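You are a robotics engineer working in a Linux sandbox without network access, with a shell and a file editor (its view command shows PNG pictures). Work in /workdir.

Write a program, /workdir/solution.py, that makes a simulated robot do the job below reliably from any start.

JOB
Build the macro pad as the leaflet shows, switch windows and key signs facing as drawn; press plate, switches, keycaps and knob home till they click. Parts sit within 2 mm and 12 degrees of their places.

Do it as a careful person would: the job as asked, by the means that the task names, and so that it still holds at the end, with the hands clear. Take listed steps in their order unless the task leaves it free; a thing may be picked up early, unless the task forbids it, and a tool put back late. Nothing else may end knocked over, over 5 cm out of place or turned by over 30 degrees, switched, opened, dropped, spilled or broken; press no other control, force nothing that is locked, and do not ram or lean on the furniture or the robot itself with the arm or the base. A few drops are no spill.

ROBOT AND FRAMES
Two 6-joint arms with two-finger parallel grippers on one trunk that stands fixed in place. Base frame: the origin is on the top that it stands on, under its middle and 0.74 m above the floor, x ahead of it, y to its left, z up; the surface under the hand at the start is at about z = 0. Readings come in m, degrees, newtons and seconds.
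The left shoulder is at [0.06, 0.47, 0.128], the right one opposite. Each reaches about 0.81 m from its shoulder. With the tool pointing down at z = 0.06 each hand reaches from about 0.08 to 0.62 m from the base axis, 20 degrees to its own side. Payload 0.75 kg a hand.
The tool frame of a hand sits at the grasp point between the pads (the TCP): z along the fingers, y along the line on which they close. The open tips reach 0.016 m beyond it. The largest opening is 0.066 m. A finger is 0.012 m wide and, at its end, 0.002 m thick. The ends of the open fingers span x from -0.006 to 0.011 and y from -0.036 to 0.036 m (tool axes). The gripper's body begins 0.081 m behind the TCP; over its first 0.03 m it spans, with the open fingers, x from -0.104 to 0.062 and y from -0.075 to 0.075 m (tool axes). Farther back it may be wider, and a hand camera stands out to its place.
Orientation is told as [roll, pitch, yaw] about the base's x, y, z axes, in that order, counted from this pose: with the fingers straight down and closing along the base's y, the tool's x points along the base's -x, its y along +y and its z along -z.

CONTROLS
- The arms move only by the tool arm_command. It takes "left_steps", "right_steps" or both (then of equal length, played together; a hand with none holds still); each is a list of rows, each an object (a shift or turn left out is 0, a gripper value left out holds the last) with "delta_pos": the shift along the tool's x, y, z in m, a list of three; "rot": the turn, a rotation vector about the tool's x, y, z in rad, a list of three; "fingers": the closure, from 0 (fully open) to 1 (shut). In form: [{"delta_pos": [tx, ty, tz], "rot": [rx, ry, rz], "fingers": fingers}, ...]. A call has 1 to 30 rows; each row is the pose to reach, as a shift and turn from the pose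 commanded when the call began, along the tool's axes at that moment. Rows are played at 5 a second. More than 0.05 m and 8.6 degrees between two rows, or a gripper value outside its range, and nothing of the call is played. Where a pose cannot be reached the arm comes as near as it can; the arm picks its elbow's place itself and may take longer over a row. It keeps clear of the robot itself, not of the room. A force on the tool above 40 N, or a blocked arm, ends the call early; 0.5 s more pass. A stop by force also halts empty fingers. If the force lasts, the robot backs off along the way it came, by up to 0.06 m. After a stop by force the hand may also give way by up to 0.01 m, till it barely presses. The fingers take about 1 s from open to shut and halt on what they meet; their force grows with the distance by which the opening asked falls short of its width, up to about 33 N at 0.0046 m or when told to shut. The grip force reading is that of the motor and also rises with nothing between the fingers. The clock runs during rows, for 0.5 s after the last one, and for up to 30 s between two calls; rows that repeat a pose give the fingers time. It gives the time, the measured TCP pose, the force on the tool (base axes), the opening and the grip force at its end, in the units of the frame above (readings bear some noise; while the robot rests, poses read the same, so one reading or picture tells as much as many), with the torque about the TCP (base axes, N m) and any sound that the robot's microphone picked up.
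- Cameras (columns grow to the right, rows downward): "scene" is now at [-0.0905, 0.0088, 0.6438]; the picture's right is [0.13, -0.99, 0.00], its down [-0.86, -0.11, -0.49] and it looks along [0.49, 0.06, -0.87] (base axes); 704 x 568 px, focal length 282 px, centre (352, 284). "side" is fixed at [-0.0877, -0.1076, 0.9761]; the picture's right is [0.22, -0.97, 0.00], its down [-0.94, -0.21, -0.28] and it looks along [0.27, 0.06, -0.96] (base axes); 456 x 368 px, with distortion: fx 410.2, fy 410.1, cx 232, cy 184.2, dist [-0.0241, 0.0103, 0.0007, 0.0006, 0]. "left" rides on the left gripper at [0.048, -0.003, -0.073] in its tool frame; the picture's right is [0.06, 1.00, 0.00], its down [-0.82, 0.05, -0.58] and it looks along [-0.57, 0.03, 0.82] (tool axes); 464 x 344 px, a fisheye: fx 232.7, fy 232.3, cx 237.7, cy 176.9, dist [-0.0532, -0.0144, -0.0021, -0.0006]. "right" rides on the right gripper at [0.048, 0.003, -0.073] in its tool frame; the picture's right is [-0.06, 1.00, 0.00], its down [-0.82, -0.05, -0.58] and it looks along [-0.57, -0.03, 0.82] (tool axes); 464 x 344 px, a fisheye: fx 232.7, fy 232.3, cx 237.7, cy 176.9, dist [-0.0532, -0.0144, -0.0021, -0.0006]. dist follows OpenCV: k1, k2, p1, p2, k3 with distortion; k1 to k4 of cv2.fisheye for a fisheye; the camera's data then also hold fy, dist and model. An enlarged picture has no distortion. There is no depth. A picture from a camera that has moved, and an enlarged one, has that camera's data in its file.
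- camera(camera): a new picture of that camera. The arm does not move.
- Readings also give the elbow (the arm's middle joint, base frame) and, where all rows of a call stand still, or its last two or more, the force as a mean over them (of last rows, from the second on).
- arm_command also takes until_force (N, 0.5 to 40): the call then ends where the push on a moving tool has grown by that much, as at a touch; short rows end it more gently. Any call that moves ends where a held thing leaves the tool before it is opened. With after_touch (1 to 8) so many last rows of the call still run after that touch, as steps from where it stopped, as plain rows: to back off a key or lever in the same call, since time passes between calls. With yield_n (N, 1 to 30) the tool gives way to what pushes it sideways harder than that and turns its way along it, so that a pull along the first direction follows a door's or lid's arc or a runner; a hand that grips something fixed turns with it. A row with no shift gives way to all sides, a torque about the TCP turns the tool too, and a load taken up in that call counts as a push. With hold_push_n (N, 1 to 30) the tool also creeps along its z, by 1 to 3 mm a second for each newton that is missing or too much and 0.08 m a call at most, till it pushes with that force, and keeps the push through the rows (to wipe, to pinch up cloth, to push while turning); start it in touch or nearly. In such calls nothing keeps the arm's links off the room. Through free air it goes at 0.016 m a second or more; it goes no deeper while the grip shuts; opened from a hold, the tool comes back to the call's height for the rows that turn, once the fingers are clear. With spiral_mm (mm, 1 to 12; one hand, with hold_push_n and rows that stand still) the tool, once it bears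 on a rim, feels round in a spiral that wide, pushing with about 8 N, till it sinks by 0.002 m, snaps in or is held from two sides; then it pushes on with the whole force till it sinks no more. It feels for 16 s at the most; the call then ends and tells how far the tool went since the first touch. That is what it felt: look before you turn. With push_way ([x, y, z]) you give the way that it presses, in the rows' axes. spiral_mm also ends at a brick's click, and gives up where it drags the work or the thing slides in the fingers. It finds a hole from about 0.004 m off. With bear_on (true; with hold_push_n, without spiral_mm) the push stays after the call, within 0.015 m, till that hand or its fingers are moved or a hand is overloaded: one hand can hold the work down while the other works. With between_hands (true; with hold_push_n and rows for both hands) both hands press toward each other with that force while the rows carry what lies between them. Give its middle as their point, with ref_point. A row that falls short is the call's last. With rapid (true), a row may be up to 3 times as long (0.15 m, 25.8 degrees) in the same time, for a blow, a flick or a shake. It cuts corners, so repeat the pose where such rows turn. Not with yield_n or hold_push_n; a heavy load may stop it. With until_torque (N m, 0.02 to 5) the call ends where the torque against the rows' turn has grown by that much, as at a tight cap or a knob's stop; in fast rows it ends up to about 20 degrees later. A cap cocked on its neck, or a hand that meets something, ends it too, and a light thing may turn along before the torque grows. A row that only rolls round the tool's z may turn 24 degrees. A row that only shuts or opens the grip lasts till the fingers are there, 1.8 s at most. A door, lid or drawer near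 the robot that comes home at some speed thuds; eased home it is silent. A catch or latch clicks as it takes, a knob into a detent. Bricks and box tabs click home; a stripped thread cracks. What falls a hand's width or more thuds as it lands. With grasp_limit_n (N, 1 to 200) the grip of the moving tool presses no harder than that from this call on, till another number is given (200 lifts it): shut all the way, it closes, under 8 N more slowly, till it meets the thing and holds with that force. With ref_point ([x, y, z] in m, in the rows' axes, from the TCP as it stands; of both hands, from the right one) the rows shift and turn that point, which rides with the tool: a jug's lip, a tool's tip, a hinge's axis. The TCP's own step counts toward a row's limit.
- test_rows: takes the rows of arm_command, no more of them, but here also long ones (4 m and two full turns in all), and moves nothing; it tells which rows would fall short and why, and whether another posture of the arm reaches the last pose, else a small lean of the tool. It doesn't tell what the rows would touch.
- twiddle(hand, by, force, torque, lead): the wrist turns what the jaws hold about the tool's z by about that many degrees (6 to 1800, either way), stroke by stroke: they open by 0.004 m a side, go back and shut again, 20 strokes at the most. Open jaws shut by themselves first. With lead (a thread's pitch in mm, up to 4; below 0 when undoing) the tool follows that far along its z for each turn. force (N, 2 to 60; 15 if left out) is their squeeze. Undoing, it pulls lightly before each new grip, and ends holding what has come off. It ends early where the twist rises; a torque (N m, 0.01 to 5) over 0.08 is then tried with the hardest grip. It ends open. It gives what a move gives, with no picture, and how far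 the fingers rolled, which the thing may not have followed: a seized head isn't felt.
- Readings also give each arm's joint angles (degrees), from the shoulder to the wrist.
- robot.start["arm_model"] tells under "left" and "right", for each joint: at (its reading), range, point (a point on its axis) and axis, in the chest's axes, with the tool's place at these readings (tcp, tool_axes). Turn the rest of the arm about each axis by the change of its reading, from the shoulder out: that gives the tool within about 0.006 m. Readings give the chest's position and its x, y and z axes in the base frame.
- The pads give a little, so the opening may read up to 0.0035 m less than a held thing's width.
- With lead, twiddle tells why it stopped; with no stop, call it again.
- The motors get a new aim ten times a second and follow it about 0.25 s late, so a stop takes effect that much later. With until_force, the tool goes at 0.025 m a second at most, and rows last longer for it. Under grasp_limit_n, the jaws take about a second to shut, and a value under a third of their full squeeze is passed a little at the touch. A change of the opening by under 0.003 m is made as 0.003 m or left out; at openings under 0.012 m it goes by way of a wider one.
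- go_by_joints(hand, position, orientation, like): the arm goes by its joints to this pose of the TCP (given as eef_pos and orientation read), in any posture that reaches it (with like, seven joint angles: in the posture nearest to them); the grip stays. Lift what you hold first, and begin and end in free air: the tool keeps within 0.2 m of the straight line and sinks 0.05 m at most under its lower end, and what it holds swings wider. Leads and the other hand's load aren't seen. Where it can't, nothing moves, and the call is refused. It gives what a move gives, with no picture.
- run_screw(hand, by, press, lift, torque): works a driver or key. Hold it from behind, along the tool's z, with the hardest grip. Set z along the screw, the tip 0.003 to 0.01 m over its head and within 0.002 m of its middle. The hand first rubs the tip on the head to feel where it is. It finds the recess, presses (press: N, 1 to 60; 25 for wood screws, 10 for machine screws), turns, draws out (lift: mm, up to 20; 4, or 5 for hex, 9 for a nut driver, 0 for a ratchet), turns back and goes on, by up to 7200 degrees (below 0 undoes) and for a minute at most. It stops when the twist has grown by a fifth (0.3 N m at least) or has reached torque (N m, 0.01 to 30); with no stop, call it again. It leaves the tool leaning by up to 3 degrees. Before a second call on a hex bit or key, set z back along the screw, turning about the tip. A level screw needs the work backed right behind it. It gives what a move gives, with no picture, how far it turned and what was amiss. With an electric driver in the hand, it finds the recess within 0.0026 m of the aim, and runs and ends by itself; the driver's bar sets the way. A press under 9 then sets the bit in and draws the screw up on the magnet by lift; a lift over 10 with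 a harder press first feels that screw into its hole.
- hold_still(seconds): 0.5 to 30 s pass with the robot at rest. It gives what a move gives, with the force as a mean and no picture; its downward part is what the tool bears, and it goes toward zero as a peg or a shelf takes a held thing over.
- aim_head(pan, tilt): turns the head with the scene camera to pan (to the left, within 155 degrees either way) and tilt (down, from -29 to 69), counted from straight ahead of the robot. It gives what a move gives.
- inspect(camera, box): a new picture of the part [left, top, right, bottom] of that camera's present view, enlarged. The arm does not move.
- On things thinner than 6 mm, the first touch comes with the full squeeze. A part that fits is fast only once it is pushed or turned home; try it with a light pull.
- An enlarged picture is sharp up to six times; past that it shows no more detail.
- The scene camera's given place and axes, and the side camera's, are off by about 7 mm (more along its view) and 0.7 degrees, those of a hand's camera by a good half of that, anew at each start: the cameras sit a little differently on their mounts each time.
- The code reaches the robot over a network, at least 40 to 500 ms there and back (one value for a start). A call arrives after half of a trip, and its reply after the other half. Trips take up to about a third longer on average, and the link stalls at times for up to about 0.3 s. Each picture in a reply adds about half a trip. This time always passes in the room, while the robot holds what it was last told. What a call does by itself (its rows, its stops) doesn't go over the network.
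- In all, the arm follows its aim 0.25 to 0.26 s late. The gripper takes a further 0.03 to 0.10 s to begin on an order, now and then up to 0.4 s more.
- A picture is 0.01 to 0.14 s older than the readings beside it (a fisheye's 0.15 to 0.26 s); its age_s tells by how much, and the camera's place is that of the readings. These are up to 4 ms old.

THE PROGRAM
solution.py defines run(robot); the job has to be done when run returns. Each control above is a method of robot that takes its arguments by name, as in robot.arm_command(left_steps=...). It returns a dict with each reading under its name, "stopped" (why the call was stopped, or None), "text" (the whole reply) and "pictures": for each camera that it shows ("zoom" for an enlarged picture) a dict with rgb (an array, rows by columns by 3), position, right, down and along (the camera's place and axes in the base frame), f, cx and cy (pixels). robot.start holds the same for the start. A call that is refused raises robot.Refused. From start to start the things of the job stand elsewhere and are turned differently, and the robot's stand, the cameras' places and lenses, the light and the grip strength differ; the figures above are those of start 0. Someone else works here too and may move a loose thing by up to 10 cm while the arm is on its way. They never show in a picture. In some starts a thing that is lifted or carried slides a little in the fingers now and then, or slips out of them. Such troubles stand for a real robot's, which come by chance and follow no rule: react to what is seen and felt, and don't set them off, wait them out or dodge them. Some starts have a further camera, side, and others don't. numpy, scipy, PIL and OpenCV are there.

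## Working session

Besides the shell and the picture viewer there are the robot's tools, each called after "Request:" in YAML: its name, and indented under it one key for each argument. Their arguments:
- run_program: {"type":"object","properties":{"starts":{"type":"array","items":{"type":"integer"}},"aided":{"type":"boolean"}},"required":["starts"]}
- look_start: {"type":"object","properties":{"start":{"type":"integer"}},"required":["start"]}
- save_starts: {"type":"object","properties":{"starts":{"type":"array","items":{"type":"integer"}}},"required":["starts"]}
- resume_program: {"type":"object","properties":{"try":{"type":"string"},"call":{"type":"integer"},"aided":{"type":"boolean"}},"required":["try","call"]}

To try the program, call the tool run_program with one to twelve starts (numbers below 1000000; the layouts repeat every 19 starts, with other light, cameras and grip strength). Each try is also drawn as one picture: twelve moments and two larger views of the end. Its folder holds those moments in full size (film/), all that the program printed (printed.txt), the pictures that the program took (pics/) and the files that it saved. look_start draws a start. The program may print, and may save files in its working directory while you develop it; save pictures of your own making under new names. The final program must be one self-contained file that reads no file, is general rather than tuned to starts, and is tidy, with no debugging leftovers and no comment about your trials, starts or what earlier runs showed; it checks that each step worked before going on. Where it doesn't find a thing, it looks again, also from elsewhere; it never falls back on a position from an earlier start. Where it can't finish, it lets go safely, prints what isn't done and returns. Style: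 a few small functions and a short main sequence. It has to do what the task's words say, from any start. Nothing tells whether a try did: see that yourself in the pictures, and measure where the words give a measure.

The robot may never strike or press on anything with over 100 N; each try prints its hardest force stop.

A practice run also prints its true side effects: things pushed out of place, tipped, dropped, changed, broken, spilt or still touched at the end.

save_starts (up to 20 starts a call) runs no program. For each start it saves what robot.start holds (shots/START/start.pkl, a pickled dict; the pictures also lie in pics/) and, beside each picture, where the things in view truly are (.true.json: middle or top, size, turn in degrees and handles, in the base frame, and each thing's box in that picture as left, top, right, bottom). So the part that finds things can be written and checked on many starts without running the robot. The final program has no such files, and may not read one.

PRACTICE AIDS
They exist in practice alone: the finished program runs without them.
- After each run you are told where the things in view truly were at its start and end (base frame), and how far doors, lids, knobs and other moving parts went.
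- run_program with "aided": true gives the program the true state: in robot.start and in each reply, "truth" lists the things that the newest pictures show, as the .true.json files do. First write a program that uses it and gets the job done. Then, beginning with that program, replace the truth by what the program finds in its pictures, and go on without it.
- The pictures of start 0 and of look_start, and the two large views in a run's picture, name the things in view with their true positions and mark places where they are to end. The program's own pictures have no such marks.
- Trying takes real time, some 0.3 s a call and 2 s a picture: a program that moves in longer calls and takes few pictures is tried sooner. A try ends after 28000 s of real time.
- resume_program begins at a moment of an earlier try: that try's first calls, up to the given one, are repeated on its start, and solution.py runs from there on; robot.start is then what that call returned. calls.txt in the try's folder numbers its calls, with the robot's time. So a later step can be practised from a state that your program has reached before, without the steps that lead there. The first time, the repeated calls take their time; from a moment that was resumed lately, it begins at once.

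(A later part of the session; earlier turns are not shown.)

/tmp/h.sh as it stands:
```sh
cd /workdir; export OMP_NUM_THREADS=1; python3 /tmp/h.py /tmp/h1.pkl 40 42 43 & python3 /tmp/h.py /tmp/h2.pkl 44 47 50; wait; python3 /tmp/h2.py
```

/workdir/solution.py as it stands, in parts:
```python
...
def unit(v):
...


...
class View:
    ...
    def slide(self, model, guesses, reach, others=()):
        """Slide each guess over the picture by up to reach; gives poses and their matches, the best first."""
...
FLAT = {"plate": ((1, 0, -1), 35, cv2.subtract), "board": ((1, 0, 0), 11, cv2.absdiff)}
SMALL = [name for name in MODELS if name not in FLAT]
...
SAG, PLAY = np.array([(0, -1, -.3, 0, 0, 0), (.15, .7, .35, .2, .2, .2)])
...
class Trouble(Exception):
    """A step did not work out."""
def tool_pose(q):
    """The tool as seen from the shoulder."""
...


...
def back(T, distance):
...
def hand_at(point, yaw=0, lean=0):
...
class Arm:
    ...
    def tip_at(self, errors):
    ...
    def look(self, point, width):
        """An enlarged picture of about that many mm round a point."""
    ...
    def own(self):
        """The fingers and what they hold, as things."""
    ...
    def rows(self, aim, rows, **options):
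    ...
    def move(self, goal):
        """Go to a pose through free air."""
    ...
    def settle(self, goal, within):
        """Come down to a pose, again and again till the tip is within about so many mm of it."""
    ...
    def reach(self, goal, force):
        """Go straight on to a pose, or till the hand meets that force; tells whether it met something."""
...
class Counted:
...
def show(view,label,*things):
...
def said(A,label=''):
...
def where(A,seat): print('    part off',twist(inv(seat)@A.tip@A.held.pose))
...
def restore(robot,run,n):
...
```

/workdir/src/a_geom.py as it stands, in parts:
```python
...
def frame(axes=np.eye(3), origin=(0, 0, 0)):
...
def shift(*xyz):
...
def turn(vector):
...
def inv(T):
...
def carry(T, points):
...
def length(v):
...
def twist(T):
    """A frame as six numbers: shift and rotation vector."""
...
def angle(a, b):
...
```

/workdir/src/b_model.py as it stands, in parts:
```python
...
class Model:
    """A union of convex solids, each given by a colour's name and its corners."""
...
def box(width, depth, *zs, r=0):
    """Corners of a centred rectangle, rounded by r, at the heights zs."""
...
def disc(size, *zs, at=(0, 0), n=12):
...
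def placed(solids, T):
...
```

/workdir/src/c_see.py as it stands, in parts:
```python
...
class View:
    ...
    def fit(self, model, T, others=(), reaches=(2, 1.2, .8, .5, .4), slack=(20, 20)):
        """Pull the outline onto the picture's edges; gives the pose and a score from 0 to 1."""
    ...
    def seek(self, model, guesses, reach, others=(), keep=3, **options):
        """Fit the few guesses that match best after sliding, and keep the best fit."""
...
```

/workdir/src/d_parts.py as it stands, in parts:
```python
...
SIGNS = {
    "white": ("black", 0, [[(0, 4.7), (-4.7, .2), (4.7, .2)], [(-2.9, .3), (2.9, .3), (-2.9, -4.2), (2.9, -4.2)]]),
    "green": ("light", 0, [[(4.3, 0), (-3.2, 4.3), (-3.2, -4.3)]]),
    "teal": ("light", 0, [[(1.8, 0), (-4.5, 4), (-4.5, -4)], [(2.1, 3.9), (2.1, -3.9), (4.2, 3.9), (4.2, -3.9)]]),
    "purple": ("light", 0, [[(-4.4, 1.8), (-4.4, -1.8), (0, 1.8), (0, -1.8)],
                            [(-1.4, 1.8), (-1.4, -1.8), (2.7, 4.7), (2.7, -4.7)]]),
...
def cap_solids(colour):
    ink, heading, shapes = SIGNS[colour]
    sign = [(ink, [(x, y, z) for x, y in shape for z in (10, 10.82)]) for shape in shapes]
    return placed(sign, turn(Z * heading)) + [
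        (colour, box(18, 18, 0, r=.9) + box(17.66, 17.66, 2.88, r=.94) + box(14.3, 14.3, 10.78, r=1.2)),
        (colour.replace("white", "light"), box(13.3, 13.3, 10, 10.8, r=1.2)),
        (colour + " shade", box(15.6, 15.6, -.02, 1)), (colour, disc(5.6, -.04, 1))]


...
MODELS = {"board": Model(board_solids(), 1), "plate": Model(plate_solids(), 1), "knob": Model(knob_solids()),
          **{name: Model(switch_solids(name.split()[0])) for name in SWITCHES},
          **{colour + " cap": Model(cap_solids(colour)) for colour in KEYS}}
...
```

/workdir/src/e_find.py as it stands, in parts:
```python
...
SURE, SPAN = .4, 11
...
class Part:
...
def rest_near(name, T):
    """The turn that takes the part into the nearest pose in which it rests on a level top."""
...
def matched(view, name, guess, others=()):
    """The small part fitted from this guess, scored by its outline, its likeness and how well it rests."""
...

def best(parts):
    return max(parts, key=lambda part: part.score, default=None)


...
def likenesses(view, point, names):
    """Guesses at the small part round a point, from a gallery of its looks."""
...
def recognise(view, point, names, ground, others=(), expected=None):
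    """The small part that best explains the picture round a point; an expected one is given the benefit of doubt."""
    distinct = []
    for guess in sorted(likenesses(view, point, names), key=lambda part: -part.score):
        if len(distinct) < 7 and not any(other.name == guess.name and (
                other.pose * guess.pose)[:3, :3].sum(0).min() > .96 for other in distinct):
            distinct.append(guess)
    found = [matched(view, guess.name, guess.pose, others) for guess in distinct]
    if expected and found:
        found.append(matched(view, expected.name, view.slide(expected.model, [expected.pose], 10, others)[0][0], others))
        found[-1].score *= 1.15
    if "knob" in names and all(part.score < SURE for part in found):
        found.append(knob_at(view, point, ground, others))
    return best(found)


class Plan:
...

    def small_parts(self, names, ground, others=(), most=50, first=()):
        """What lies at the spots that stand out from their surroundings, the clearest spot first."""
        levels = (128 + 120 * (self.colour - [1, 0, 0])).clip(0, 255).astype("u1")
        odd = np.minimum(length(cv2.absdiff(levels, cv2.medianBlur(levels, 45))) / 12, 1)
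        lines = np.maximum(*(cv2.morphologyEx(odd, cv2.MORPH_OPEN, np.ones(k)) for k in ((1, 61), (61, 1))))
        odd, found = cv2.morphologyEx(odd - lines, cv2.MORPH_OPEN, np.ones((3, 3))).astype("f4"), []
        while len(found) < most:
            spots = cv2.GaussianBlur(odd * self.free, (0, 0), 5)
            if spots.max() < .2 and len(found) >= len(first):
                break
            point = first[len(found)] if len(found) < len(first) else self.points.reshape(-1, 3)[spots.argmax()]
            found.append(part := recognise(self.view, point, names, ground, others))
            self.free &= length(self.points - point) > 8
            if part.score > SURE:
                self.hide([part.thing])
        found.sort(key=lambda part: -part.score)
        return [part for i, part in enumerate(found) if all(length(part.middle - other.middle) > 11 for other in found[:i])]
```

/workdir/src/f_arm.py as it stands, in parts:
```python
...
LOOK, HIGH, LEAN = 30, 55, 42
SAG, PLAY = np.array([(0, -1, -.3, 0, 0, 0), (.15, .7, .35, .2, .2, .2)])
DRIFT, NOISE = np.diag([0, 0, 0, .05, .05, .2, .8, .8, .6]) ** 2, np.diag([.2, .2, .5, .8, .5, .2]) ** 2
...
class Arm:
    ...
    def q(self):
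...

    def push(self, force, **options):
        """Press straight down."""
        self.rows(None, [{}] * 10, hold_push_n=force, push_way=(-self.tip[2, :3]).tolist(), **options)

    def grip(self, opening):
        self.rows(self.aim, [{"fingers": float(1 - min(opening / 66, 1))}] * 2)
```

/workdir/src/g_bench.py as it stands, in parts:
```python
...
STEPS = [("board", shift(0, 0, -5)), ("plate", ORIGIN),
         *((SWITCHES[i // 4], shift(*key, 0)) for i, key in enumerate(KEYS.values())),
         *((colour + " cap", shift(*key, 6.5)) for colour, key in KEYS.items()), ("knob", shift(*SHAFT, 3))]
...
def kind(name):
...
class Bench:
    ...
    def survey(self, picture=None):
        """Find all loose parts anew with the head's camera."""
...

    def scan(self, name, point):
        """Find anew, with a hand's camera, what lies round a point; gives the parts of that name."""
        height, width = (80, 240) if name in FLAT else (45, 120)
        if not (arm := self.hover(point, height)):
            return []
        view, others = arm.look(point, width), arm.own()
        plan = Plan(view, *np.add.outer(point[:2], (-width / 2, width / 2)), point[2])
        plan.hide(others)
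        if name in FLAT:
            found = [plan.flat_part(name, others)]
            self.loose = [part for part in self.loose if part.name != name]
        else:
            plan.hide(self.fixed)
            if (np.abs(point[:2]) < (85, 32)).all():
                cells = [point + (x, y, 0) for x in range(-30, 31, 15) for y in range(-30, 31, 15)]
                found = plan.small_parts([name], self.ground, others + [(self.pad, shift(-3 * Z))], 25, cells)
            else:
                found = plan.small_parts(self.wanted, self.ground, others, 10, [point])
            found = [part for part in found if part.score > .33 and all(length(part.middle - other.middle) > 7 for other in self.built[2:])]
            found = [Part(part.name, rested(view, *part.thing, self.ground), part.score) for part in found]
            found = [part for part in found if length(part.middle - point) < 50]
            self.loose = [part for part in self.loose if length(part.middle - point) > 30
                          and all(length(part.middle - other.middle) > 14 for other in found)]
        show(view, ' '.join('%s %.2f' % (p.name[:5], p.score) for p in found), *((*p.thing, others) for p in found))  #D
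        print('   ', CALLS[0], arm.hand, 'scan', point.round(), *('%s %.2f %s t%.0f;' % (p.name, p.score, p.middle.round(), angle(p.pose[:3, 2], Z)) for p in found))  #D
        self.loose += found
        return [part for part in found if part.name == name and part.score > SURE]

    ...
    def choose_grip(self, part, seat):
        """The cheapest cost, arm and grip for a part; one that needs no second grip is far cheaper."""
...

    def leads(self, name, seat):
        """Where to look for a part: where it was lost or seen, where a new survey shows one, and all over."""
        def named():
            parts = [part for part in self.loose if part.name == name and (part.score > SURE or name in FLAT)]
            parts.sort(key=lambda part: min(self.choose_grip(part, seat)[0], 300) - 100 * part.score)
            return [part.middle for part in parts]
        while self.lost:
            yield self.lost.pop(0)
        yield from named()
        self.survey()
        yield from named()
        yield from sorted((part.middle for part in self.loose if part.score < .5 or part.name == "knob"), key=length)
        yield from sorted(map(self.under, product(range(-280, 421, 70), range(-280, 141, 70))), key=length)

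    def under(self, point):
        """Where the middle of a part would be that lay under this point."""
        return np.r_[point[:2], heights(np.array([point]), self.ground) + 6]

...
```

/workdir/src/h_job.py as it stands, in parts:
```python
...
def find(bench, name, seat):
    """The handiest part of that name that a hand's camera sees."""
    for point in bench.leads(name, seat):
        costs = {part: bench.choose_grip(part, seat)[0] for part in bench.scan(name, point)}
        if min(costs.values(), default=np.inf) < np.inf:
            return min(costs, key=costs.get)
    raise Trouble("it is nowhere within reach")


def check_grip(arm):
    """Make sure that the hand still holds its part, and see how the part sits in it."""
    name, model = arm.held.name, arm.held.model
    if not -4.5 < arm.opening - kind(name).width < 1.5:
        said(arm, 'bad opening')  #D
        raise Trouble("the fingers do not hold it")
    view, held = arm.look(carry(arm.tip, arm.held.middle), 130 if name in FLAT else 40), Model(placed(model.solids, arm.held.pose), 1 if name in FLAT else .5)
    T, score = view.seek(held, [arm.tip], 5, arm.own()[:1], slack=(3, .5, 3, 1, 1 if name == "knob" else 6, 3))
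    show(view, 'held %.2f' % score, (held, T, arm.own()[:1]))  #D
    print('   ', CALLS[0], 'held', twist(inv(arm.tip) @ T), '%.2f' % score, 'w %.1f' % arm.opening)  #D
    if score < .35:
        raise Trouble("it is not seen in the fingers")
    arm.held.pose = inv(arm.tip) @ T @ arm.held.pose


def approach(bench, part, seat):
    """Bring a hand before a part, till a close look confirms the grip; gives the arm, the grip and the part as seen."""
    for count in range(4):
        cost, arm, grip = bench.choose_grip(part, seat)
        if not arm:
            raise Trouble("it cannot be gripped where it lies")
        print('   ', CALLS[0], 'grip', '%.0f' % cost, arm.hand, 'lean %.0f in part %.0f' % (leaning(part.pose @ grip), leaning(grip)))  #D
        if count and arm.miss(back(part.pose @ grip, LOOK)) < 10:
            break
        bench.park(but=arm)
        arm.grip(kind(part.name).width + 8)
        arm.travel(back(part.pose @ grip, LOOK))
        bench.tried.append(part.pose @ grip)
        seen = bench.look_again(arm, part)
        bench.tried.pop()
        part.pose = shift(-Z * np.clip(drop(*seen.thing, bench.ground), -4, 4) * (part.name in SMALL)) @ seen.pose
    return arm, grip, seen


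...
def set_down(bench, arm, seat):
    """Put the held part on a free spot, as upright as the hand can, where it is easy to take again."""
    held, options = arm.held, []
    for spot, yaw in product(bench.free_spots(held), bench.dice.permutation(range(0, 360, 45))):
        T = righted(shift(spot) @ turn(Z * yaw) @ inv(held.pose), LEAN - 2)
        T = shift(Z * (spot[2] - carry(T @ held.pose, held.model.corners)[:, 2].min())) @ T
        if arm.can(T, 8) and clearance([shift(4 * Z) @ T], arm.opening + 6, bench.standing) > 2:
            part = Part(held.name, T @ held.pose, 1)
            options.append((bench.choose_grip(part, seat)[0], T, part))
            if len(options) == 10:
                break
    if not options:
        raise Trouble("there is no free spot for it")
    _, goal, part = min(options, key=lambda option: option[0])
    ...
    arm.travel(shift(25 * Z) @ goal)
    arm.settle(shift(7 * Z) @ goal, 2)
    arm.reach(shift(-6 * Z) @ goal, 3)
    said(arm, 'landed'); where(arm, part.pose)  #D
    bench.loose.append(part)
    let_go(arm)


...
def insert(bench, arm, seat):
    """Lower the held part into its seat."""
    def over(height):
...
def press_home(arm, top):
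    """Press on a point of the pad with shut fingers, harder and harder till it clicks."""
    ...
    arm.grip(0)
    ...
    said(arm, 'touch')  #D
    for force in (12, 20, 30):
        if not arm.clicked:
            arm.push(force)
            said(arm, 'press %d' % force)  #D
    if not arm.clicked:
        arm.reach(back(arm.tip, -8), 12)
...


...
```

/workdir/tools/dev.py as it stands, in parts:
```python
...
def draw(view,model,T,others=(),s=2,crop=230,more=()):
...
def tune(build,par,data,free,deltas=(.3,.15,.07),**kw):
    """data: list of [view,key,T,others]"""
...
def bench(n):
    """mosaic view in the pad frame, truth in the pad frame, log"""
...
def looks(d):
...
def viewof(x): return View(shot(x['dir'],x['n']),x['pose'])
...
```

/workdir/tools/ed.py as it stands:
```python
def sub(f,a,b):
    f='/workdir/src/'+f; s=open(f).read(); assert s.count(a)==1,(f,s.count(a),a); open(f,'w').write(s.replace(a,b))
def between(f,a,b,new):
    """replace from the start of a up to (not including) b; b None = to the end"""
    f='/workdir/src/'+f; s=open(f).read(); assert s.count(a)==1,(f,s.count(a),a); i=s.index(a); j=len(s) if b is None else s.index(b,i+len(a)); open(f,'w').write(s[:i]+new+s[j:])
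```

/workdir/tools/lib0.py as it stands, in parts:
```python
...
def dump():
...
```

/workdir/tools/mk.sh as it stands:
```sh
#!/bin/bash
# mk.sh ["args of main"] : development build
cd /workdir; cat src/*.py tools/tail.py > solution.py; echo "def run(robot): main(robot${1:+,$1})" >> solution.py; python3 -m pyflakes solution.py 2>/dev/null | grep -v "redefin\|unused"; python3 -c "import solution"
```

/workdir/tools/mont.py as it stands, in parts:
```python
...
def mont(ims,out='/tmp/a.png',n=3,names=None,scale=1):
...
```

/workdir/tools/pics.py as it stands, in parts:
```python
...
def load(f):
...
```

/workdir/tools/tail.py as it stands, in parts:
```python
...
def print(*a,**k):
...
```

View /tmp/a.png

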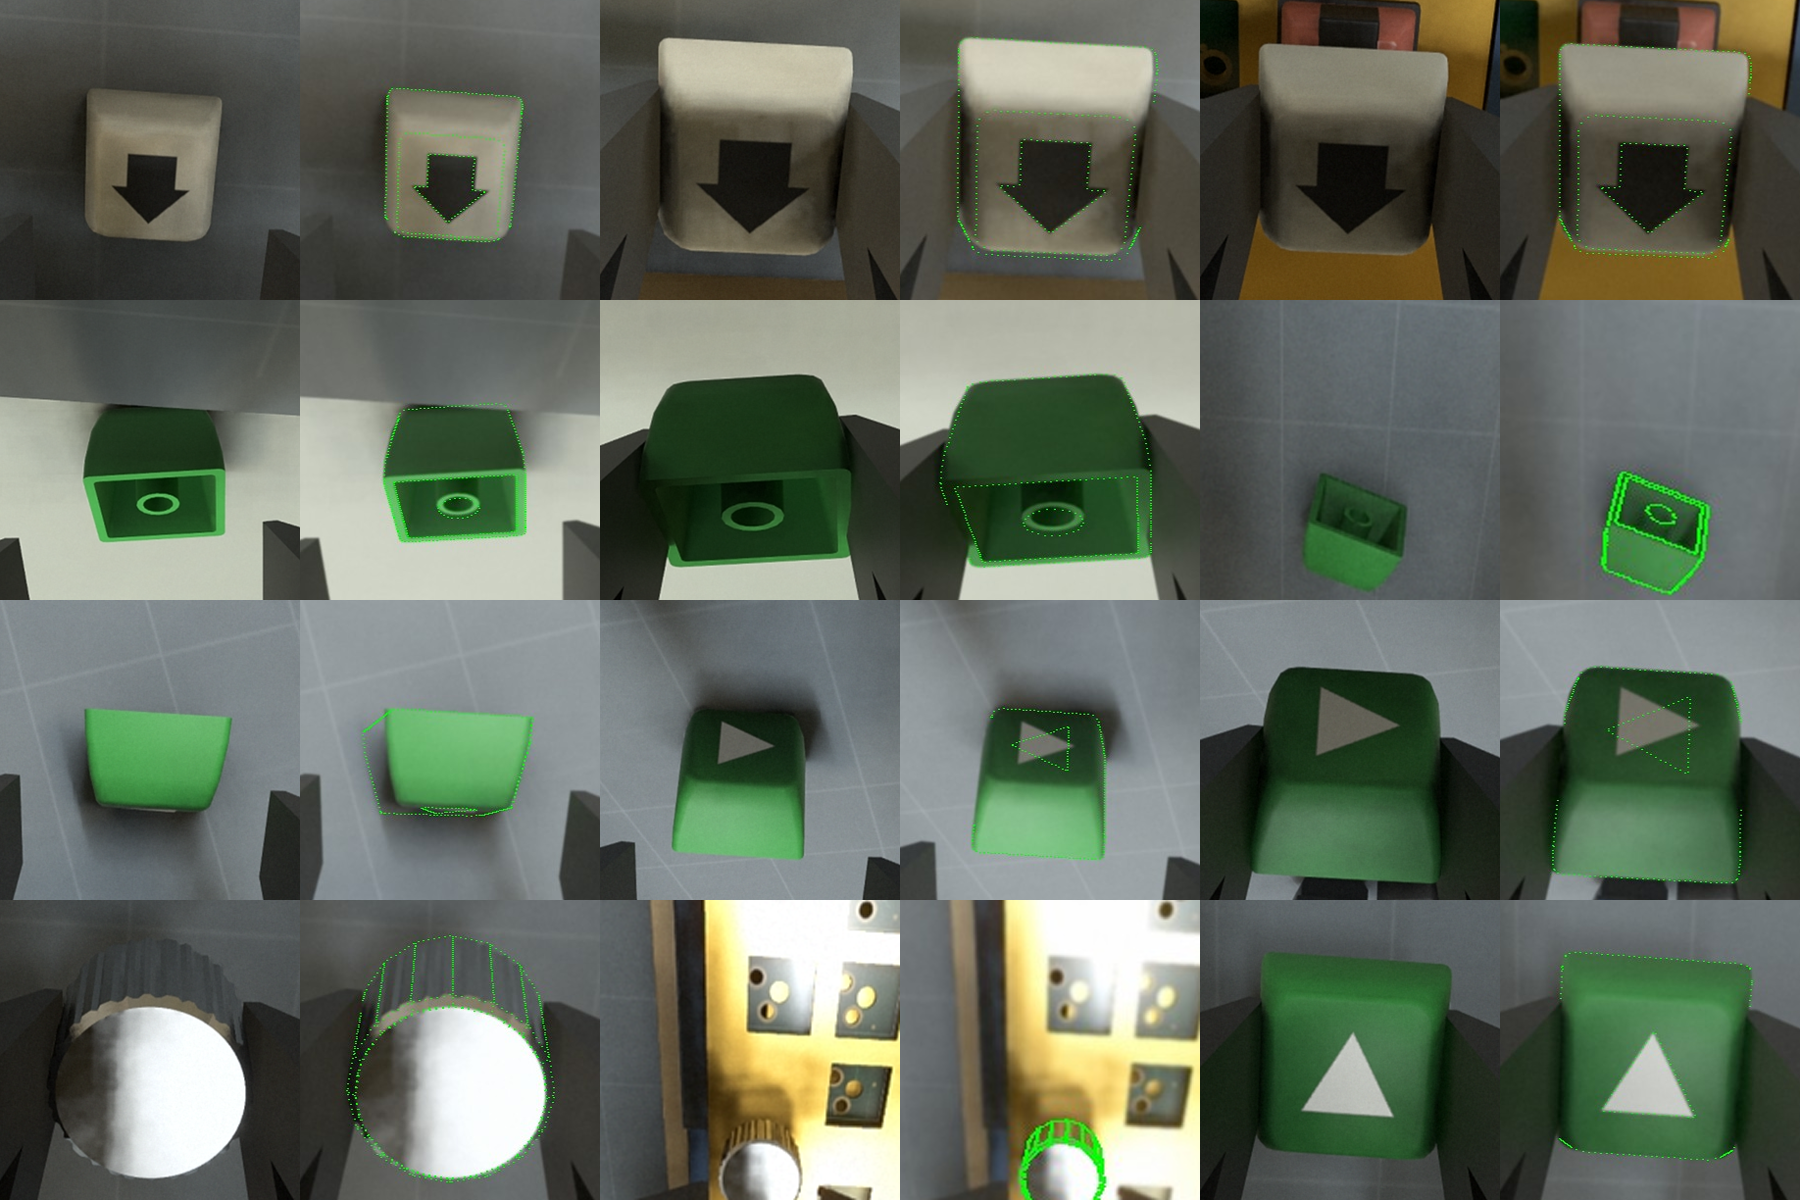

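```bash
cd /workdir; cat > /tmp/t.py <<'E'
exec(open('/workdir/tools/dev.py').read())
def cap(colour,p):
    g=lambda k:p[k]
    ink, heading, shapes = SIGNS[colour]
    sign = [(ink, [(x, y, z) for x, y in shape for z in (10, g('h')+.03)]) for shape in shapes]
    return Model(placed(sign, turn(Z * heading)) + [
        (colour, box(18, 18, 0, r=g('r0')) + box(g('w1'), g('w1'), g('z1'), r=g('r0')) + box(g('w2'), g('w2'), g('z2'), r=g('r2'))+ box(g('w3'), g('w3'), g('h'), r=g('r2'))),
        (colour + " shade", box(g('in'), g('in'), -.02, 1)), (colour, disc(5.6, -.04, 1))],.3)
par={'r0':.9,'w1':17.66,'z1':2.88,'w2':14.9,'z2':9.5,'r2':1.2,'w3':13.4,'h':10.8,'in':15.6}
L={x['n']:x for x in looks('runs/027_start1')}
data=[]
for n in (209,216,221,370,379,405,420,431,450,459,465):
    x=L[n]; v=viewof(x); c='white' if n<300 else 'green'; M=MODELS[c+' cap']=cap(c,par)
    if x['held']: P=x['tip']@x['held'][1]
    else:
        P=recognise(v,carry(x['tip'],[0,0,27]),[c+' cap'],None,x['own'][:1]); print(P.score); P=P.pose
    r=[v.seek(M,[P@turn(Z*a)],5,x['own'][:1],slack=(4,8)) for a in (0,90,180,270)]; T,s=max(r,key=lambda q:q[1])
    print(n,np.array([q[1] for q in r]),'%.0f'%angle(T[:3,2],Z),twist(inv(x['tip'])@T)[:3])
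    data.append([v,c,T,x['own'][:1]])
tune(cap,par,data,list(par),slack=(8,15))
for d in data: print('%.2f'%d[0].fit(cap(d[1],par),d[2],d[3])[1],'%.0f'%angle(d[2][:3,2],Z),end='; ')
mont([draw(d[0],cap(d[1],par),d[2],d[3],s=1,crop=155) for d in data],n=6)
E
OMP_NUM_THREADS=1 timeout 560 python3 /tmp/t.py
```

```text
0.691518808541959
209 [0.85 0.76 0.73 0.74] 1 [ 1.19 -0.24 31.86]
216 [0.59 0.58 0.55 0.53] 2 [ 0.79  0.1  -1.32]
221 [0.56 0.47 0.39 0.5 ] 1 [ 0.76  0.13 -1.18]
0.2522909282431193
370 [0.3  0.3  0.32 0.32] 111 [ 2.93  1.28 25.32]
379 [0.61 0.61 0.61 0.61] 180 [-1.97 -0.23 -6.24]
0.2321420442409843
405 [0.56 0.56 0.56 0.56] 68 [-5.83  0.55 20.55]
0.17122740866933972
420 [0.27 0.27 0.27 0.27] 71 [ 8.17 -0.77 27.9 ]
431 [0.47 0.5  0.69 0.47] 108 [-1.25 -0.01 -2.88]
0.8130609189501181
450 [0.94 0.77 0.77 0.77] 1 [ 0.89  0.87 29.38]
459 [0.85 0.63 0.63 0.61] 1 [-0.69  0.06  1.94]
465 [0.83 0.62 0.64 0.62] 1 [-0.85  0.19  2.39]
0.3 0.674 {'r0': 0.9, 'w1': 17.06, 'z1': 2.88, 'w2': 14.9, 'z2': 9.5, 'r2': 1.2, 'w3': 13.7, 'h': 10.8, 'in': 15.3}
0.15 0.677 {'r0': 1.05, 'w1': 16.91, 'z1': 2.88, 'w2': 14.9, 'z2': 9.5, 'r2': 1.35, 'w3': 13.7, 'h': 10.8, 'in': 15.45}
0.07 0.689 {'r0': 1.12, 'w1': 16.91, 'z1': 2.88, 'w2': 14.9, 'z2': 9.57, 'r2': 1.42, 'w3': 13.77, 'h': 10.8, 'in': 15.45}
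0.76 1; 0.69 1; 0.72 1; 0.34 112; 0.68 180; 0.67 69; 0.28 71; 0.82 109; 0.90 1; 0.86 1; 0.88 1; 
```

View /tmp/a.png

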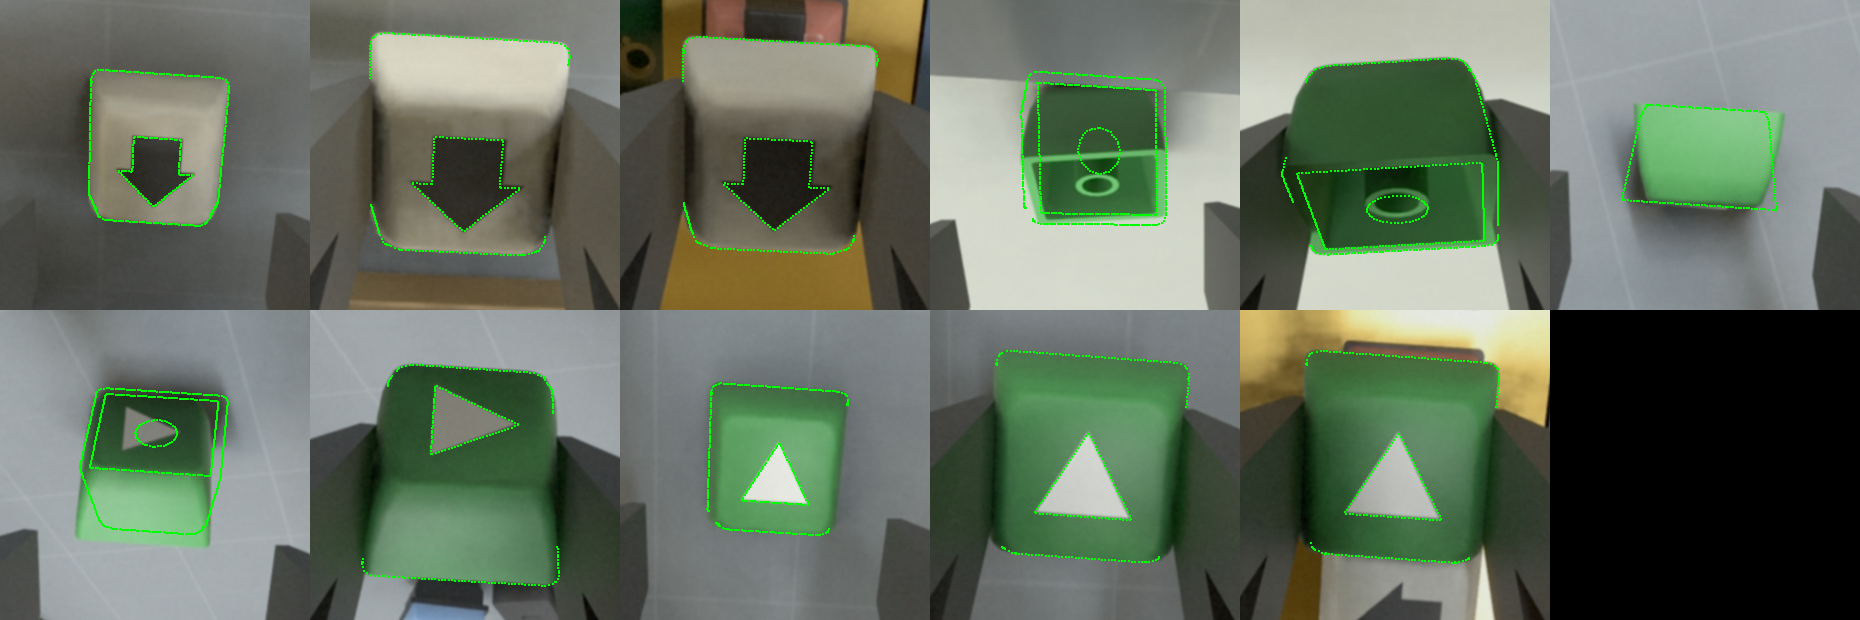

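```bash
cd /workdir; cat > /tmp/e.py <<'E'
import sys; sys.path.insert(0,'/workdir/tools')
from ed import *
sub('d_parts.py','''box(18, 18, 0, r=.9) + box(17.66, 17.66, 2.88, r=.94) + box(14.3, 14.3, 10.78, r=1.2)),
        (colour.replace("white", "light"), box(13.3, 13.3, 10, 10.8, r=1.2)),
        (colour + " shade", box(15.6, 15.6, -.02, 1))''','''box(18, 18, 0, r=1.1) + box(14.9, 14.9, 9.55, r=1.4) + box(13.75, 13.75, 10.8, r=1.4)),
        (colour + " shade", box(15.5, 15.5, -.02, 1))''')
sub('d_parts.py','(10, 10.82)','(10, 10.83)')
E
python3 /tmp/e.py; cat > /tmp/t.py <<'E'
exec(open('/workdir/tools/dev.py').read())
L={x['n']:x for x in looks('runs/027_start1')}
for n,m in ((370,379),(405,None),(420,431)):
    x=L[n]; v=viewof(x); M=MODELS['green cap']
    if m: P=x['tip']@shift(0,0,30)@L[m]['held'][1]; P=max((v.seek(M,[P@turn(Z*a)],8,x['own'][:1],slack=(4,8)) for a in (0,180)),key=lambda q:q[1])[0]
    else: P=max((v.seek(M,[last@turn(Z*a)],8,x['own'][:1],slack=(4,8)) for a in (0,180)),key=lambda q:q[1])[0] if 0 else None
    if P is None:
        y=L[420]; P0=y['tip']@shift(0,0,30)@L[431]['held'][1]; P=max((v.seek(M,[P0@turn(Z*a)],8,x['own'][:1],slack=(4,8)) for a in (0,180)),key=lambda q:q[1])[0]
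    t=matched(v,'green cap',P,x['own'][:1]); print(n,'true',t.score,v.fit(M,P,x['own'][:1])[1],angle(P[:3,2],Z),carry(inv(x['tip']),t.middle))
    for pt in (t.middle,t.middle+[3,3,0],carry(x['tip'],[0,0,27])):
        G=sorted(likenesses(v,pt,['green cap']),key=lambda p:-p.score)
        e=[min(length(twist(inv(P@turn(Z*a))@g.pose)[3:]) for a in (0,90,180,270)) for g in G]
        print('  ',' '.join('%.2f/%.0f'%(g.score,k) for g,k in zip(G[:12],e)),'| first good',[i for i,k in enumerate(e) if k<18][:3], '%.2f'%recognise(v,pt,['green cap'],None,x['own'][:1]).score)
E
OMP_NUM_THREADS=1 python3 /tmp/t.py; bash /tmp/h.sh
```

```text
370 true 0.6073357080814257 0.7848002484473431 179.62255833033 [ 0.66  0.68 31.02]
   0.76/8 0.76/79 0.75/78 0.75/78 0.73/79 0.73/7 0.73/4 0.72/10 0.71/54 0.70/78 0.70/78 0.70/2 | first good [0, 5, 6] 0.61
   0.78/79 0.78/79 0.76/78 0.75/78 0.75/78 0.72/78 0.72/1 0.72/78 0.72/60 0.71/78 0.71/60 0.71/78 | first good [6, 55, 62] 0.61
   0.75/79 0.74/79 0.73/78 0.72/78 0.72/78 0.70/78 0.70/68 0.70/68 0.70/52 0.70/51 0.70/54 0.69/51 | first good [71, 72, 74] 0.27
405 true 0.24527559602243645 0.494934195826154 101.27847760022927 [-4.46  1.25 28.07]
   0.51/152 0.49/157 0.49/151 0.49/169 0.49/165 0.48/157 0.48/171 0.48/175 0.48/157 0.48/160 0.48/178 0.48/175 | first good [] 0.26
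   0.54/149 0.51/157 0.50/154 0.49/176 0.49/167 0.49/156 0.49/157 0.49/157 0.49/167 0.48/146 0.48/165 0.48/166 | first good [] 0.19
   0.52/154 0.51/157 0.50/157 0.50/157 0.49/152 0.49/157 0.49/172 0.49/168 0.49/172 0.49/164 0.48/178 0.48/166 | first good [] 0.19
420 true 0.47181224666571775 0.797373278882585 108.79239179891668 [ 4.97 -1.56 24.5 ]
   0.59/167 0.59/178 0.59/169 0.59/164 0.58/169 0.58/174 0.58/167 0.58/177 0.57/149 0.57/165 0.57/149 0.57/162 | first good [] 0.21
   0.59/166 0.59/168 0.58/164 0.58/174 0.58/168 0.57/162 0.56/178 0.56/149 0.56/149 0.56/149 0.56/174 0.56/149 | first good [] 0.17
   0.59/149 0.58/170 0.58/169 0.57/169 0.57/167 0.57/167 0.57/164 0.56/177 0.55/174 0.55/176 0.55/165 0.55/149 | first good [] 0.17
('switch', False) 35 [0.44 0.48 0.58 0.78]
('cap', False) 30 [0.73 0.76 0.81 0.86]
('switch', True) 16 [0.44 0.48 0.63 0.8 ]
('white', False) 4 [0.61 0.62 0.69 0.73]
('cap', True) 4 [0.57 0.57 0.6  0.65]
[ 0.1  -0.45  1.03] [1.26 2.36 1.78] 13 of 92
```

```bash
cd /workdir; cat > /tmp/e.py <<'E'
import sys; sys.path.insert(0,'/workdir/tools')
from ed import *
f='e_find.py'
sub(f,'''        found.append(matched(view, expected.name, view.slide(expected.model, [expected.pose], 10, others)[0][0], others))
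''','''        found.append(matched(view, expected.name, view.slide(expected.model, quarters(expected.pose), 10, others)[0][0], others))
''')
sub(f,'if expected and found:','if expected and expected.name != "knob":')
sub(f,'def best(parts)','''def quarters(T):
    return [T @ turn(Z * a) for a in range(0, 360, 90)]


def best(parts)''')
between(f,'    def small_parts','        levels =','''    def small_parts(self, names, ground, others=(), most=50, first=(), expected=None):
        """What lies at the points named first and at the spots that stand out from their surroundings."""
''')
sub(f,'recognise(self.view, point, names, ground, others))','recognise(self.view, point, names, ground, others, None if found else expected))')
f='g_bench.py'
sub(f,'def scan(self, name, point):','def scan(self, name, point, expected):')
sub(f,'others, 10, [point])','others, 10, [point], expected)')
between(f,'    def leads','    def under','''    def leads(self, name, seat):
        """Points to look at for a part, with what is expected there: where it was lost or seen, then all over."""
        def named():
            parts = [part for part in self.loose if part.name == name and (part.score > SURE or name in FLAT)]
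            parts.sort(key=lambda part: min(self.choose_grip(part, seat)[0], 300) - 100 * part.score)
            return [(part.middle, part) for part in parts]
        while self.lost:
            yield self.lost.pop(0), None
        yield from 2 * named()
        self.survey()
        yield from named()
        unclear = [part.middle for part in self.loose if part.score < .5 or part.name == "knob"]
        for points in (unclear, map(self.under, product(range(-280, 421, 70), range(-280, 141, 70)))):
            yield from ((point, None) for point in sorted(points, key=length))

''')
f='h_job.py'
sub(f,'for point in bench.leads','for lead in bench.leads')
sub(f,'bench.scan(name, point)','bench.scan(name, *lead)')
between(f,'def check_grip','def approach','''def check_grip(arm):
    """Make sure that the hand still holds its part, and see how the part sits in it."""
    (hand, (model, T)), name = arm.own(), arm.held.name
    if not -4.5 < arm.opening - kind(name).width < 1.5:
        said(arm, 'bad opening')  #D
        raise Trouble("the fingers do not hold it")
    view = arm.look(carry(T, model.middle), 130 if name in FLAT else 40)
    seen, score = view.seek(model, [T] if name in FLAT else quarters(T), 5, [hand], 2, slack=(3, 2))
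    show(view, 'held %.2f' % score, (model, seen, [hand]))  #D
    print('   ', CALLS[0], 'held', twist(inv(T) @ seen), '%.2f' % score, 'w %.1f' % arm.opening)  #D
    if score < .35:
        raise Trouble("it is not seen in the fingers")
    arm.held.pose = inv(arm.tip) @ seen


''')
sub(f,'''            part = Part(held.name, T @ held.pose, 1)
''','''            part = Part(held.name, T @ held.pose, 1)
            if part.name in SMALL:
                part.pose = shift(part.middle) @ rest_near(part.name, part.pose) @ shift(-part.middle) @ part.pose
''')
sub(f,"where(arm, part.pose)  #D","print('    miss', twist(inv(goal) @ arm.tip)[:3])  #D")
E
python3 /tmp/e.py; tools/mk.sh; cat >> solution.py <<'E'
def run(robot):
    B=restore(Counted(robot),'027',254); A=B.arms[0]; D=[]
    def rec(tag): D.append(dict(tag=tag,q=A.q,aim=A.aim,sag=A.sag,F=A.force,M=np.array(A.reply['left_torque']),tip=A.tip)); said(A,tag); pickle.dump(D,open('D.pkl','wb'))
    top=carry(STEPS[10][1],[0,0,10.8])
    for yaw in (0,90):
        goal=hand_at(top,yaw); A.move(back(goal,15)); rec('air'); A.settle(back(goal,6),.7); rec('air'); A.reach(back(goal,-4),4); rec('touch')
        for F in (8,14,20,26,32):
            lever=np.array([(A.tip_at(A.errors+e)-A.tip)[2,3] for e in np.eye(9)[:6]])
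            aim=A.q+A.sag-F*lever/np.array([178,178,178,50,50,50])-np.sign(lever)*PLAY*(abs(lever)>1)
            step=twist(inv(tool_pose(A.aim))@tool_pose(aim))
            A.rows(aim,[{"delta_pos":(v[:3]/1000).tolist(),"rot":np.radians(v[3:]).tolist()} for v in [step/3,step*2/3,step,step,step]]); rec('F%d'%F)
        A.move(back(goal,20)); rec('air')
E
```

```text
(no output)
```

Request:
resume_program:
  try: "027_start1"
  call: 254

```text
start 1: the program ran to its end; ended at 425 s after 20 calls; force stops 1, the hardest at 40 N; side effects: none; picture: runs/028_start1/film.png
truly, at the start (base frame, m): green circuit board middle [0.178, 0.251, 0.02], turned -161.0 degrees; brass switch plate middle [0.35, 0.245, 0.018], turned -90.0 degrees; red pad switch middle [0.361, 0.052, 0.019], turned -53.0 degrees; red pad switch middle [0.434, 0.133, 0.009], turned -47.0 degrees; red pad switch middle [0.41, -0.068, 0.019], turned -98.0 degrees; red pad switch middle [0.405, -0.308, 0.008], turned 7.0 degrees; blue pad switch middle [0.41, -0.105, 0.019], turned 162.0 degrees; blue pad switch middle [0.334, -0.063, 0.019], turned 62.0 degrees; blue pad switch middle [0.378, -0.043, 0.019], turned 152.0 degrees; blue pad switch middle [0.321, -0.172, 0.017], turned -10.0 degrees; white pad keycap middle [0.222, 0.097, 0.016], turned -90.0 degrees; green pad keycap middle [0.17, -0.143, 0.006], turned -78.0 degrees; teal pad keycap middle [0.162, -0.286, 0.006], turned -145.0 degrees; purple pad keycap middle [0.122, -0.094, 0.006], turned -178.0 degrees; red pad keycap middle [0.301, -0.298, 0.006], turned -131.0 degrees; yellow pad keycap middle [0.21, -0.19, 0.016], turned -159.0 degrees
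truly, at the end (base frame, m): green circuit board middle [0.29, 0.049, 0.033], turned -90.0 degrees; brass switch plate middle [0.29, 0.05, 0.028], turned -90.0 degrees; red pad switch middle [0.281, 0.112, 0.03], turned -91.0 degrees; red pad switch middle [0.434, 0.133, 0.009], turned -47.0 degrees; red pad switch middle [0.41, -0.068, 0.019], turned -98.0 degrees; red pad switch middle [0.405, -0.308, 0.008], turned 7.0 degrees; blue pad switch middle [0.41, -0.105, 0.019], turned 162.0 degrees; blue pad switch middle [0.334, -0.063, 0.019], turned 62.0 degrees; blue pad switch middle [0.378, -0.043, 0.019], turned 152.0 degrees; blue pad switch middle [0.321, -0.172, 0.017], turned -10.0 degrees; white pad keycap middle [0.281, 0.112, 0.041], turned -91.0 degrees; green pad keycap middle [0.17, -0.143, 0.006], turned -78.0 degrees; teal pad keycap middle [0.162, -0.286, 0.006], turned -145.0 degrees; purple pad keycap middle [0.122, -0.094, 0.006], turned -178.0 degrees; red pad keycap middle [0.301, -0.298, 0.006], turned -131.0 degrees; yellow pad keycap middle [0.21, -0.19, 0.016], turned -159.0 degrees
```

```bash
cd /workdir; cut -c1-130 runs/028_start1/log.txt
```

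```text
    255 air tip [-61.03 -10.35  32.38] F [ 1.4 -1.   2. ] w 0.0 t 397  stops so far: 1, the hardest at 40 N
      settled 1 [ 0.05  0.37 -0.14 -0.08 -0.06 -0.24]
    257 air tip [-61.96  -9.15  23.44] F [ 0.3 -1.2  2.4] w 0.0 t 399  stops so far: 1, the hardest at 40 N
    258 touch tip [-63.3  -10.48  16.03] F [-1.4  2.9 -0.2] w 0.0 t 400 stopped in row 3 (left hand): F; the commanded pos stops s
    259 F8 tip [-63.85 -10.8   15.74] F [-0.3  0.6  7.1] w 0.0 t 402  stops so far: 1, the hardest at 40 N
    260 F14 tip [-63.88 -10.79  15.75] F [-0.4  1.  11.7] w 0.0 t 404  stops so far: 1, the hardest at 40 N
    261 F20 tip [-63.9  -10.75  15.63] F [-0.2  1.3 16. ] w 0.0 t 406  stops so far: 1, the hardest at 40 N
    262 F26 tip [-63.96 -10.87  15.64] F [-1.2  1.2 17.3] w 0.0 t 407  stops so far: 1, the hardest at 40 N
    263 F32 tip [-63.98 -10.86  15.65] F [-1.9  2.  19.3] w 0.0 t 409  stops so far: 1, the hardest at 40 N
    264 air tip [-62.79  -9.92  36.64] F [-0.6  1.  -3.7] w 0.0 t 410  stops so far: 1, the hardest at 40 N
    265 air tip [-61.81  -9.63  31.51] F [-0.4 -0.1  0.6] w 0.0 t 412  stops so far: 1, the hardest at 40 N
      settled 1 [-0.07 -0.05 -0.54 -0.16 -0.07 -0.05]
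    267 air tip [-61.86  -9.46  23.84] F [1.1 0.  1.9] w 0.0 t 414  stops so far: 1, the hardest at 40 N
    268 touch tip [-61.89  -9.58  15.75] F [0.2 0.7 1.8] w 0.0 t 416 stopped in row 3 (left hand): F; the commanded pos stops so f
    269 F8 tip [-62.85 -10.11  15.75] F [ 1.7 -1.8  9.8] w 0.0 t 417  stops so far: 1, the hardest at 40 N
    270 F14 tip [-62.94 -10.11  15.65] F [ 2.5 -3.6 14.8] w 0.0 t 419  stops so far: 1, the hardest at 40 N
    271 F20 tip [-63.05 -10.14  15.64] F [ 0.2 -0.5 15.3] w 0.0 t 421  stops so far: 1, the hardest at 40 N
    272 F26 tip [-63.15 -10.14  15.64] F [ 2.6 -3.5 18.5] w 0.0 t 422  stops so far: 1, the hardest at 40 N
    273 F32 tip [-63.48 -10.06  15.74] F [ 2.7 -3.3 19.8] w 0.0 t 424  stops so far: 1, the hardest at 40 N
    274 air tip [-61.91 -11.    36.5 ] F [ 0.9 -0.1 -2.7] w 0.0 t 425  stops so far: 1, the hardest at 40 N
```

```bash
cd /workdir; cat > /tmp/t.py <<'E'
exec(open('/workdir/tools/dev.py').read())
D=pickle.load(open('runs/028_start1/D.pkl','rb'))
for d in D:
    q=d['q']; T=tool_pose(q); J=np.array([np.r_[(tool_pose(q+.01*e)-T)[:3,3],twist(frame(tool_pose(q+.01*e)[:3,:3]@T[:3,:3].T))[3:]*np.pi/180*1000]/.01 for e in np.eye(6)])
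    tau=-J@np.r_[d['F'],d['M']]   # N mm per deg
    print(d['tag'].ljust(6),'dq',d['aim']-q,'tau',tau.round(0),'dx',(tool_pose(d['aim'])-T)[:3,3].round(1))
E
python3 /tmp/t.py
```

```text
air    dq [-0.14 -0.12 -0.31  0.12  0.19  0.13] tau [-5. 14. 16. -1.  3.  1.] dx [ 0.1 -1.3  2.3]
air    dq [ 0.11 -0.15 -0.19 -0.22  0.07  0.01] tau [ 3. 16. 16.  0.  2.  0.] dx [ 0.7 -0.8  2.1]
touch  dq [-0.02 -0.88 -0.52  0.    0.22 -0.03] tau [ -2.  -3. -17.  -2.  -9.  -1.] dx [ 1.6 -2.7  8.9]
F8     dq [-0.01  0.09  0.06 -0.02  0.01 -0.01] tau [-1. 54. 32. -0.  0.  0.] dx [-0.4  0.3 -0.9]
F14    dq [ 0.01  0.34  0.27 -0.07  0.07  0.02] tau [-1. 87. 51.  1. -2. -0.] dx [-1.3  1.8 -3.7]
F20    dq [-0.11  0.56  0.44  0.17  0.04 -0.2 ] tau [ -3. 118.  69.  -1.  -4.  -1.] dx [-2.   2.7 -6.1]
F26    dq [ 0.    0.76  0.69 -0.04 -0.14  0.01] tau [  3. 128.  73.   2.  -5.  -1.] dx [-2.5  3.7 -8.7]
F32    dq [ 0.01  1.08  0.73 -0.08  0.01  0.02] tau [  4. 142.  77.   3.  -8.  -0.] dx [ -3.2   4.6 -11.1]
air    dq [-0.09 -1.66 -0.89  0.    0.21  0.14] tau [  0. -26. -22.   0.  -2.  -0.] dx [ 2.2 -4.7 16.6]
air    dq [ 0.09 -0.33 -0.16 -0.07 -0.06 -0.25] tau [ 4.  5.  2.  1. -0. -1.] dx [ 1.1 -0.9  3.2]
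air    dq [-0.14 -0.28  0.06  0.14 -0.32 -0.01] tau [-6. 12. 10. -3. -1. -0.] dx [ 0.1 -1.2  1.8]
touch  dq [-0.03 -0.96 -0.39  0.04  0.02  0.08] tau [-4. 15.  8. -1.  1. -0.] dx [ 1.6 -2.7  8.9]
F8     dq [-0.03  0.11  0.11  0.01 -0.19  0.09] tau [-4. 74. 59. -1.  7.  0.] dx [-0.2 -0.  -1.3]
F14    dq [-0.04  0.32  0.3   0.04  0.02  0.17] tau [ -1. 112.  93.   1.  13.   0.] dx [-1.3  1.7 -3.7]
F20    dq [-0.08  0.54  0.51  0.13 -0.08 -0.01] tau [  2. 116.  77.   2.   4.  -1.] dx [-1.9  2.7 -6.3]
F26    dq [-0.04  0.81  0.62  0.04 -0.02  0.07] tau [ -2. 139. 110.   1.  13.  -0.] dx [-2.6  3.7 -8.8]
F32    dq [-0.08  1.01  0.87  0.08 -0.21  0.11] tau [ -4. 151. 118.  -0.  15.  -0.] dx [ -3.3   4.6 -11.3]
air    dq [-0.05 -1.76 -0.76 -0.09  0.07 -0.  ] tau [ -5. -18.  -8.  -2.   4.   0.] dx [ 2.1 -4.5 16.7]
```

```bash
cd /workdir; cat > /tmp/e.py <<'E'
import sys; sys.path.insert(0,'/workdir/tools')
from ed import *
f='f_arm.py'
between(f,'    def push','    def grip','''    def push(self, force, **options):
        """Press straight down. The soft joints give way at a slant, so the aim goes along that slant."""
        levers = np.array([(self.tip_at(self.errors + e) - self.tip)[:3, 3] for e in np.eye(9)[:6]])
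        way = -unit(levers[:, 2] * SOFTNESS @ levers) @ self.tip[:3, :3]
        if force <= 30:
            self.rows(None, [{}] * 10, hold_push_n=force, push_way=way.tolist(), **options)
        else:
            self.rows(None, [{"delta_pos": (way * far).tolist()} for far in np.linspace(.002, .04, 20)], until_force=force)

''')
sub(f,'SAG, PLAY = np.array([(0, -1, -.3, 0, 0, 0), (.15, .7, .35, .2, .2, .2)])','SAG, PLAY, SOFTNESS = np.array([(0, -1, -.3, 0, 0, 0), (.15, .7, .35, .2, .2, .2), (1, 1, 1, 3, 3, 3)])')
f='h_job.py'
sub(f,'''    if not arm.clicked:
        arm.reach(back(arm.tip, -8), 12)
        said(arm, 'press hard')  #D
''','')
sub(f,'(12, 20, 30)','(14, 21, 28, 36)')
E
python3 /tmp/e.py; tools/mk.sh; cat >> solution.py <<'E'
def run(robot):
    B=restore(Counted(robot),'027',254); A=B.arms[0]
    top=carry(STEPS[10][1],[0,0,10.8])
    for yaw in (0,90):
        A.move(hand_at(top+20*Z,yaw)); A.clicked=False; press_home(A,top)
    A.move(hand_at(top+30*Z,0)); A.move(hand_at((-8,10,40))); press_home(A,np.array([-8,10,0]))
E
```

```text
(no output)
```

Request:
resume_program:
  try: "027_start1"
  call: 254

```text
start 1: the program ran to its end; ended at 455 s after 38 calls; force stops 3, the hardest at 43 N; side effects: none; picture: runs/029_start1/film.png
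truly, at the start (base frame, m): green circuit board middle [0.178, 0.251, 0.02], turned -161.0 degrees; brass switch plate middle [0.35, 0.245, 0.018], turned -90.0 degrees; red pad switch middle [0.361, 0.052, 0.019], turned -53.0 degrees; red pad switch middle [0.434, 0.133, 0.009], turned -47.0 degrees; red pad switch middle [0.41, -0.068, 0.019], turned -98.0 degrees; red pad switch middle [0.405, -0.308, 0.008], turned 7.0 degrees; blue pad switch middle [0.41, -0.105, 0.019], turned 162.0 degrees; blue pad switch middle [0.334, -0.063, 0.019], turned 62.0 degrees; blue pad switch middle [0.378, -0.043, 0.019], turned 152.0 degrees; blue pad switch middle [0.321, -0.172, 0.017], turned -10.0 degrees; white pad keycap middle [0.222, 0.097, 0.016], turned -90.0 degrees; green pad keycap middle [0.17, -0.143, 0.006], turned -78.0 degrees; teal pad keycap middle [0.162, -0.286, 0.006], turned -145.0 degrees; purple pad keycap middle [0.122, -0.094, 0.006], turned -178.0 degrees; red pad keycap middle [0.301, -0.298, 0.006], turned -131.0 degrees; yellow pad keycap middle [0.21, -0.19, 0.016], turned -159.0 degrees
truly, at the end (base frame, m): green circuit board middle [0.29, 0.049, 0.033], turned -90.0 degrees; brass switch plate middle [0.29, 0.049, 0.028], turned -90.0 degrees; red pad switch middle [0.434, 0.133, 0.009], turned -47.0 degrees; red pad switch middle [0.41, -0.068, 0.019], turned -98.0 degrees; red pad switch middle [0.405, -0.308, 0.008], turned 7.0 degrees; blue pad switch middle [0.41, -0.105, 0.019], turned 162.0 degrees; blue pad switch middle [0.334, -0.063, 0.019], turned 62.0 degrees; blue pad switch middle [0.378, -0.043, 0.019], turned 152.0 degrees; blue pad switch middle [0.321, -0.172, 0.017], turned -10.0 degrees; white pad keycap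 middle [0.281, 0.111, 0.041], turned -91.0 degrees; green pad keycap middle [0.17, -0.143, 0.006], turned -78.0 degrees; teal pad keycap middle [0.162, -0.286, 0.006], turned -145.0 degrees; purple pad keycap middle [0.122, -0.094, 0.006], turned -178.0 degrees; red pad keycap middle [0.301, -0.298, 0.006], turned -131.0 degrees; yellow pad keycap middle [0.21, -0.19, 0.016], turned -159.0 degrees; orange pad keycap middle [0.199, -0.062, 0.016], turned -83.0 degrees
```

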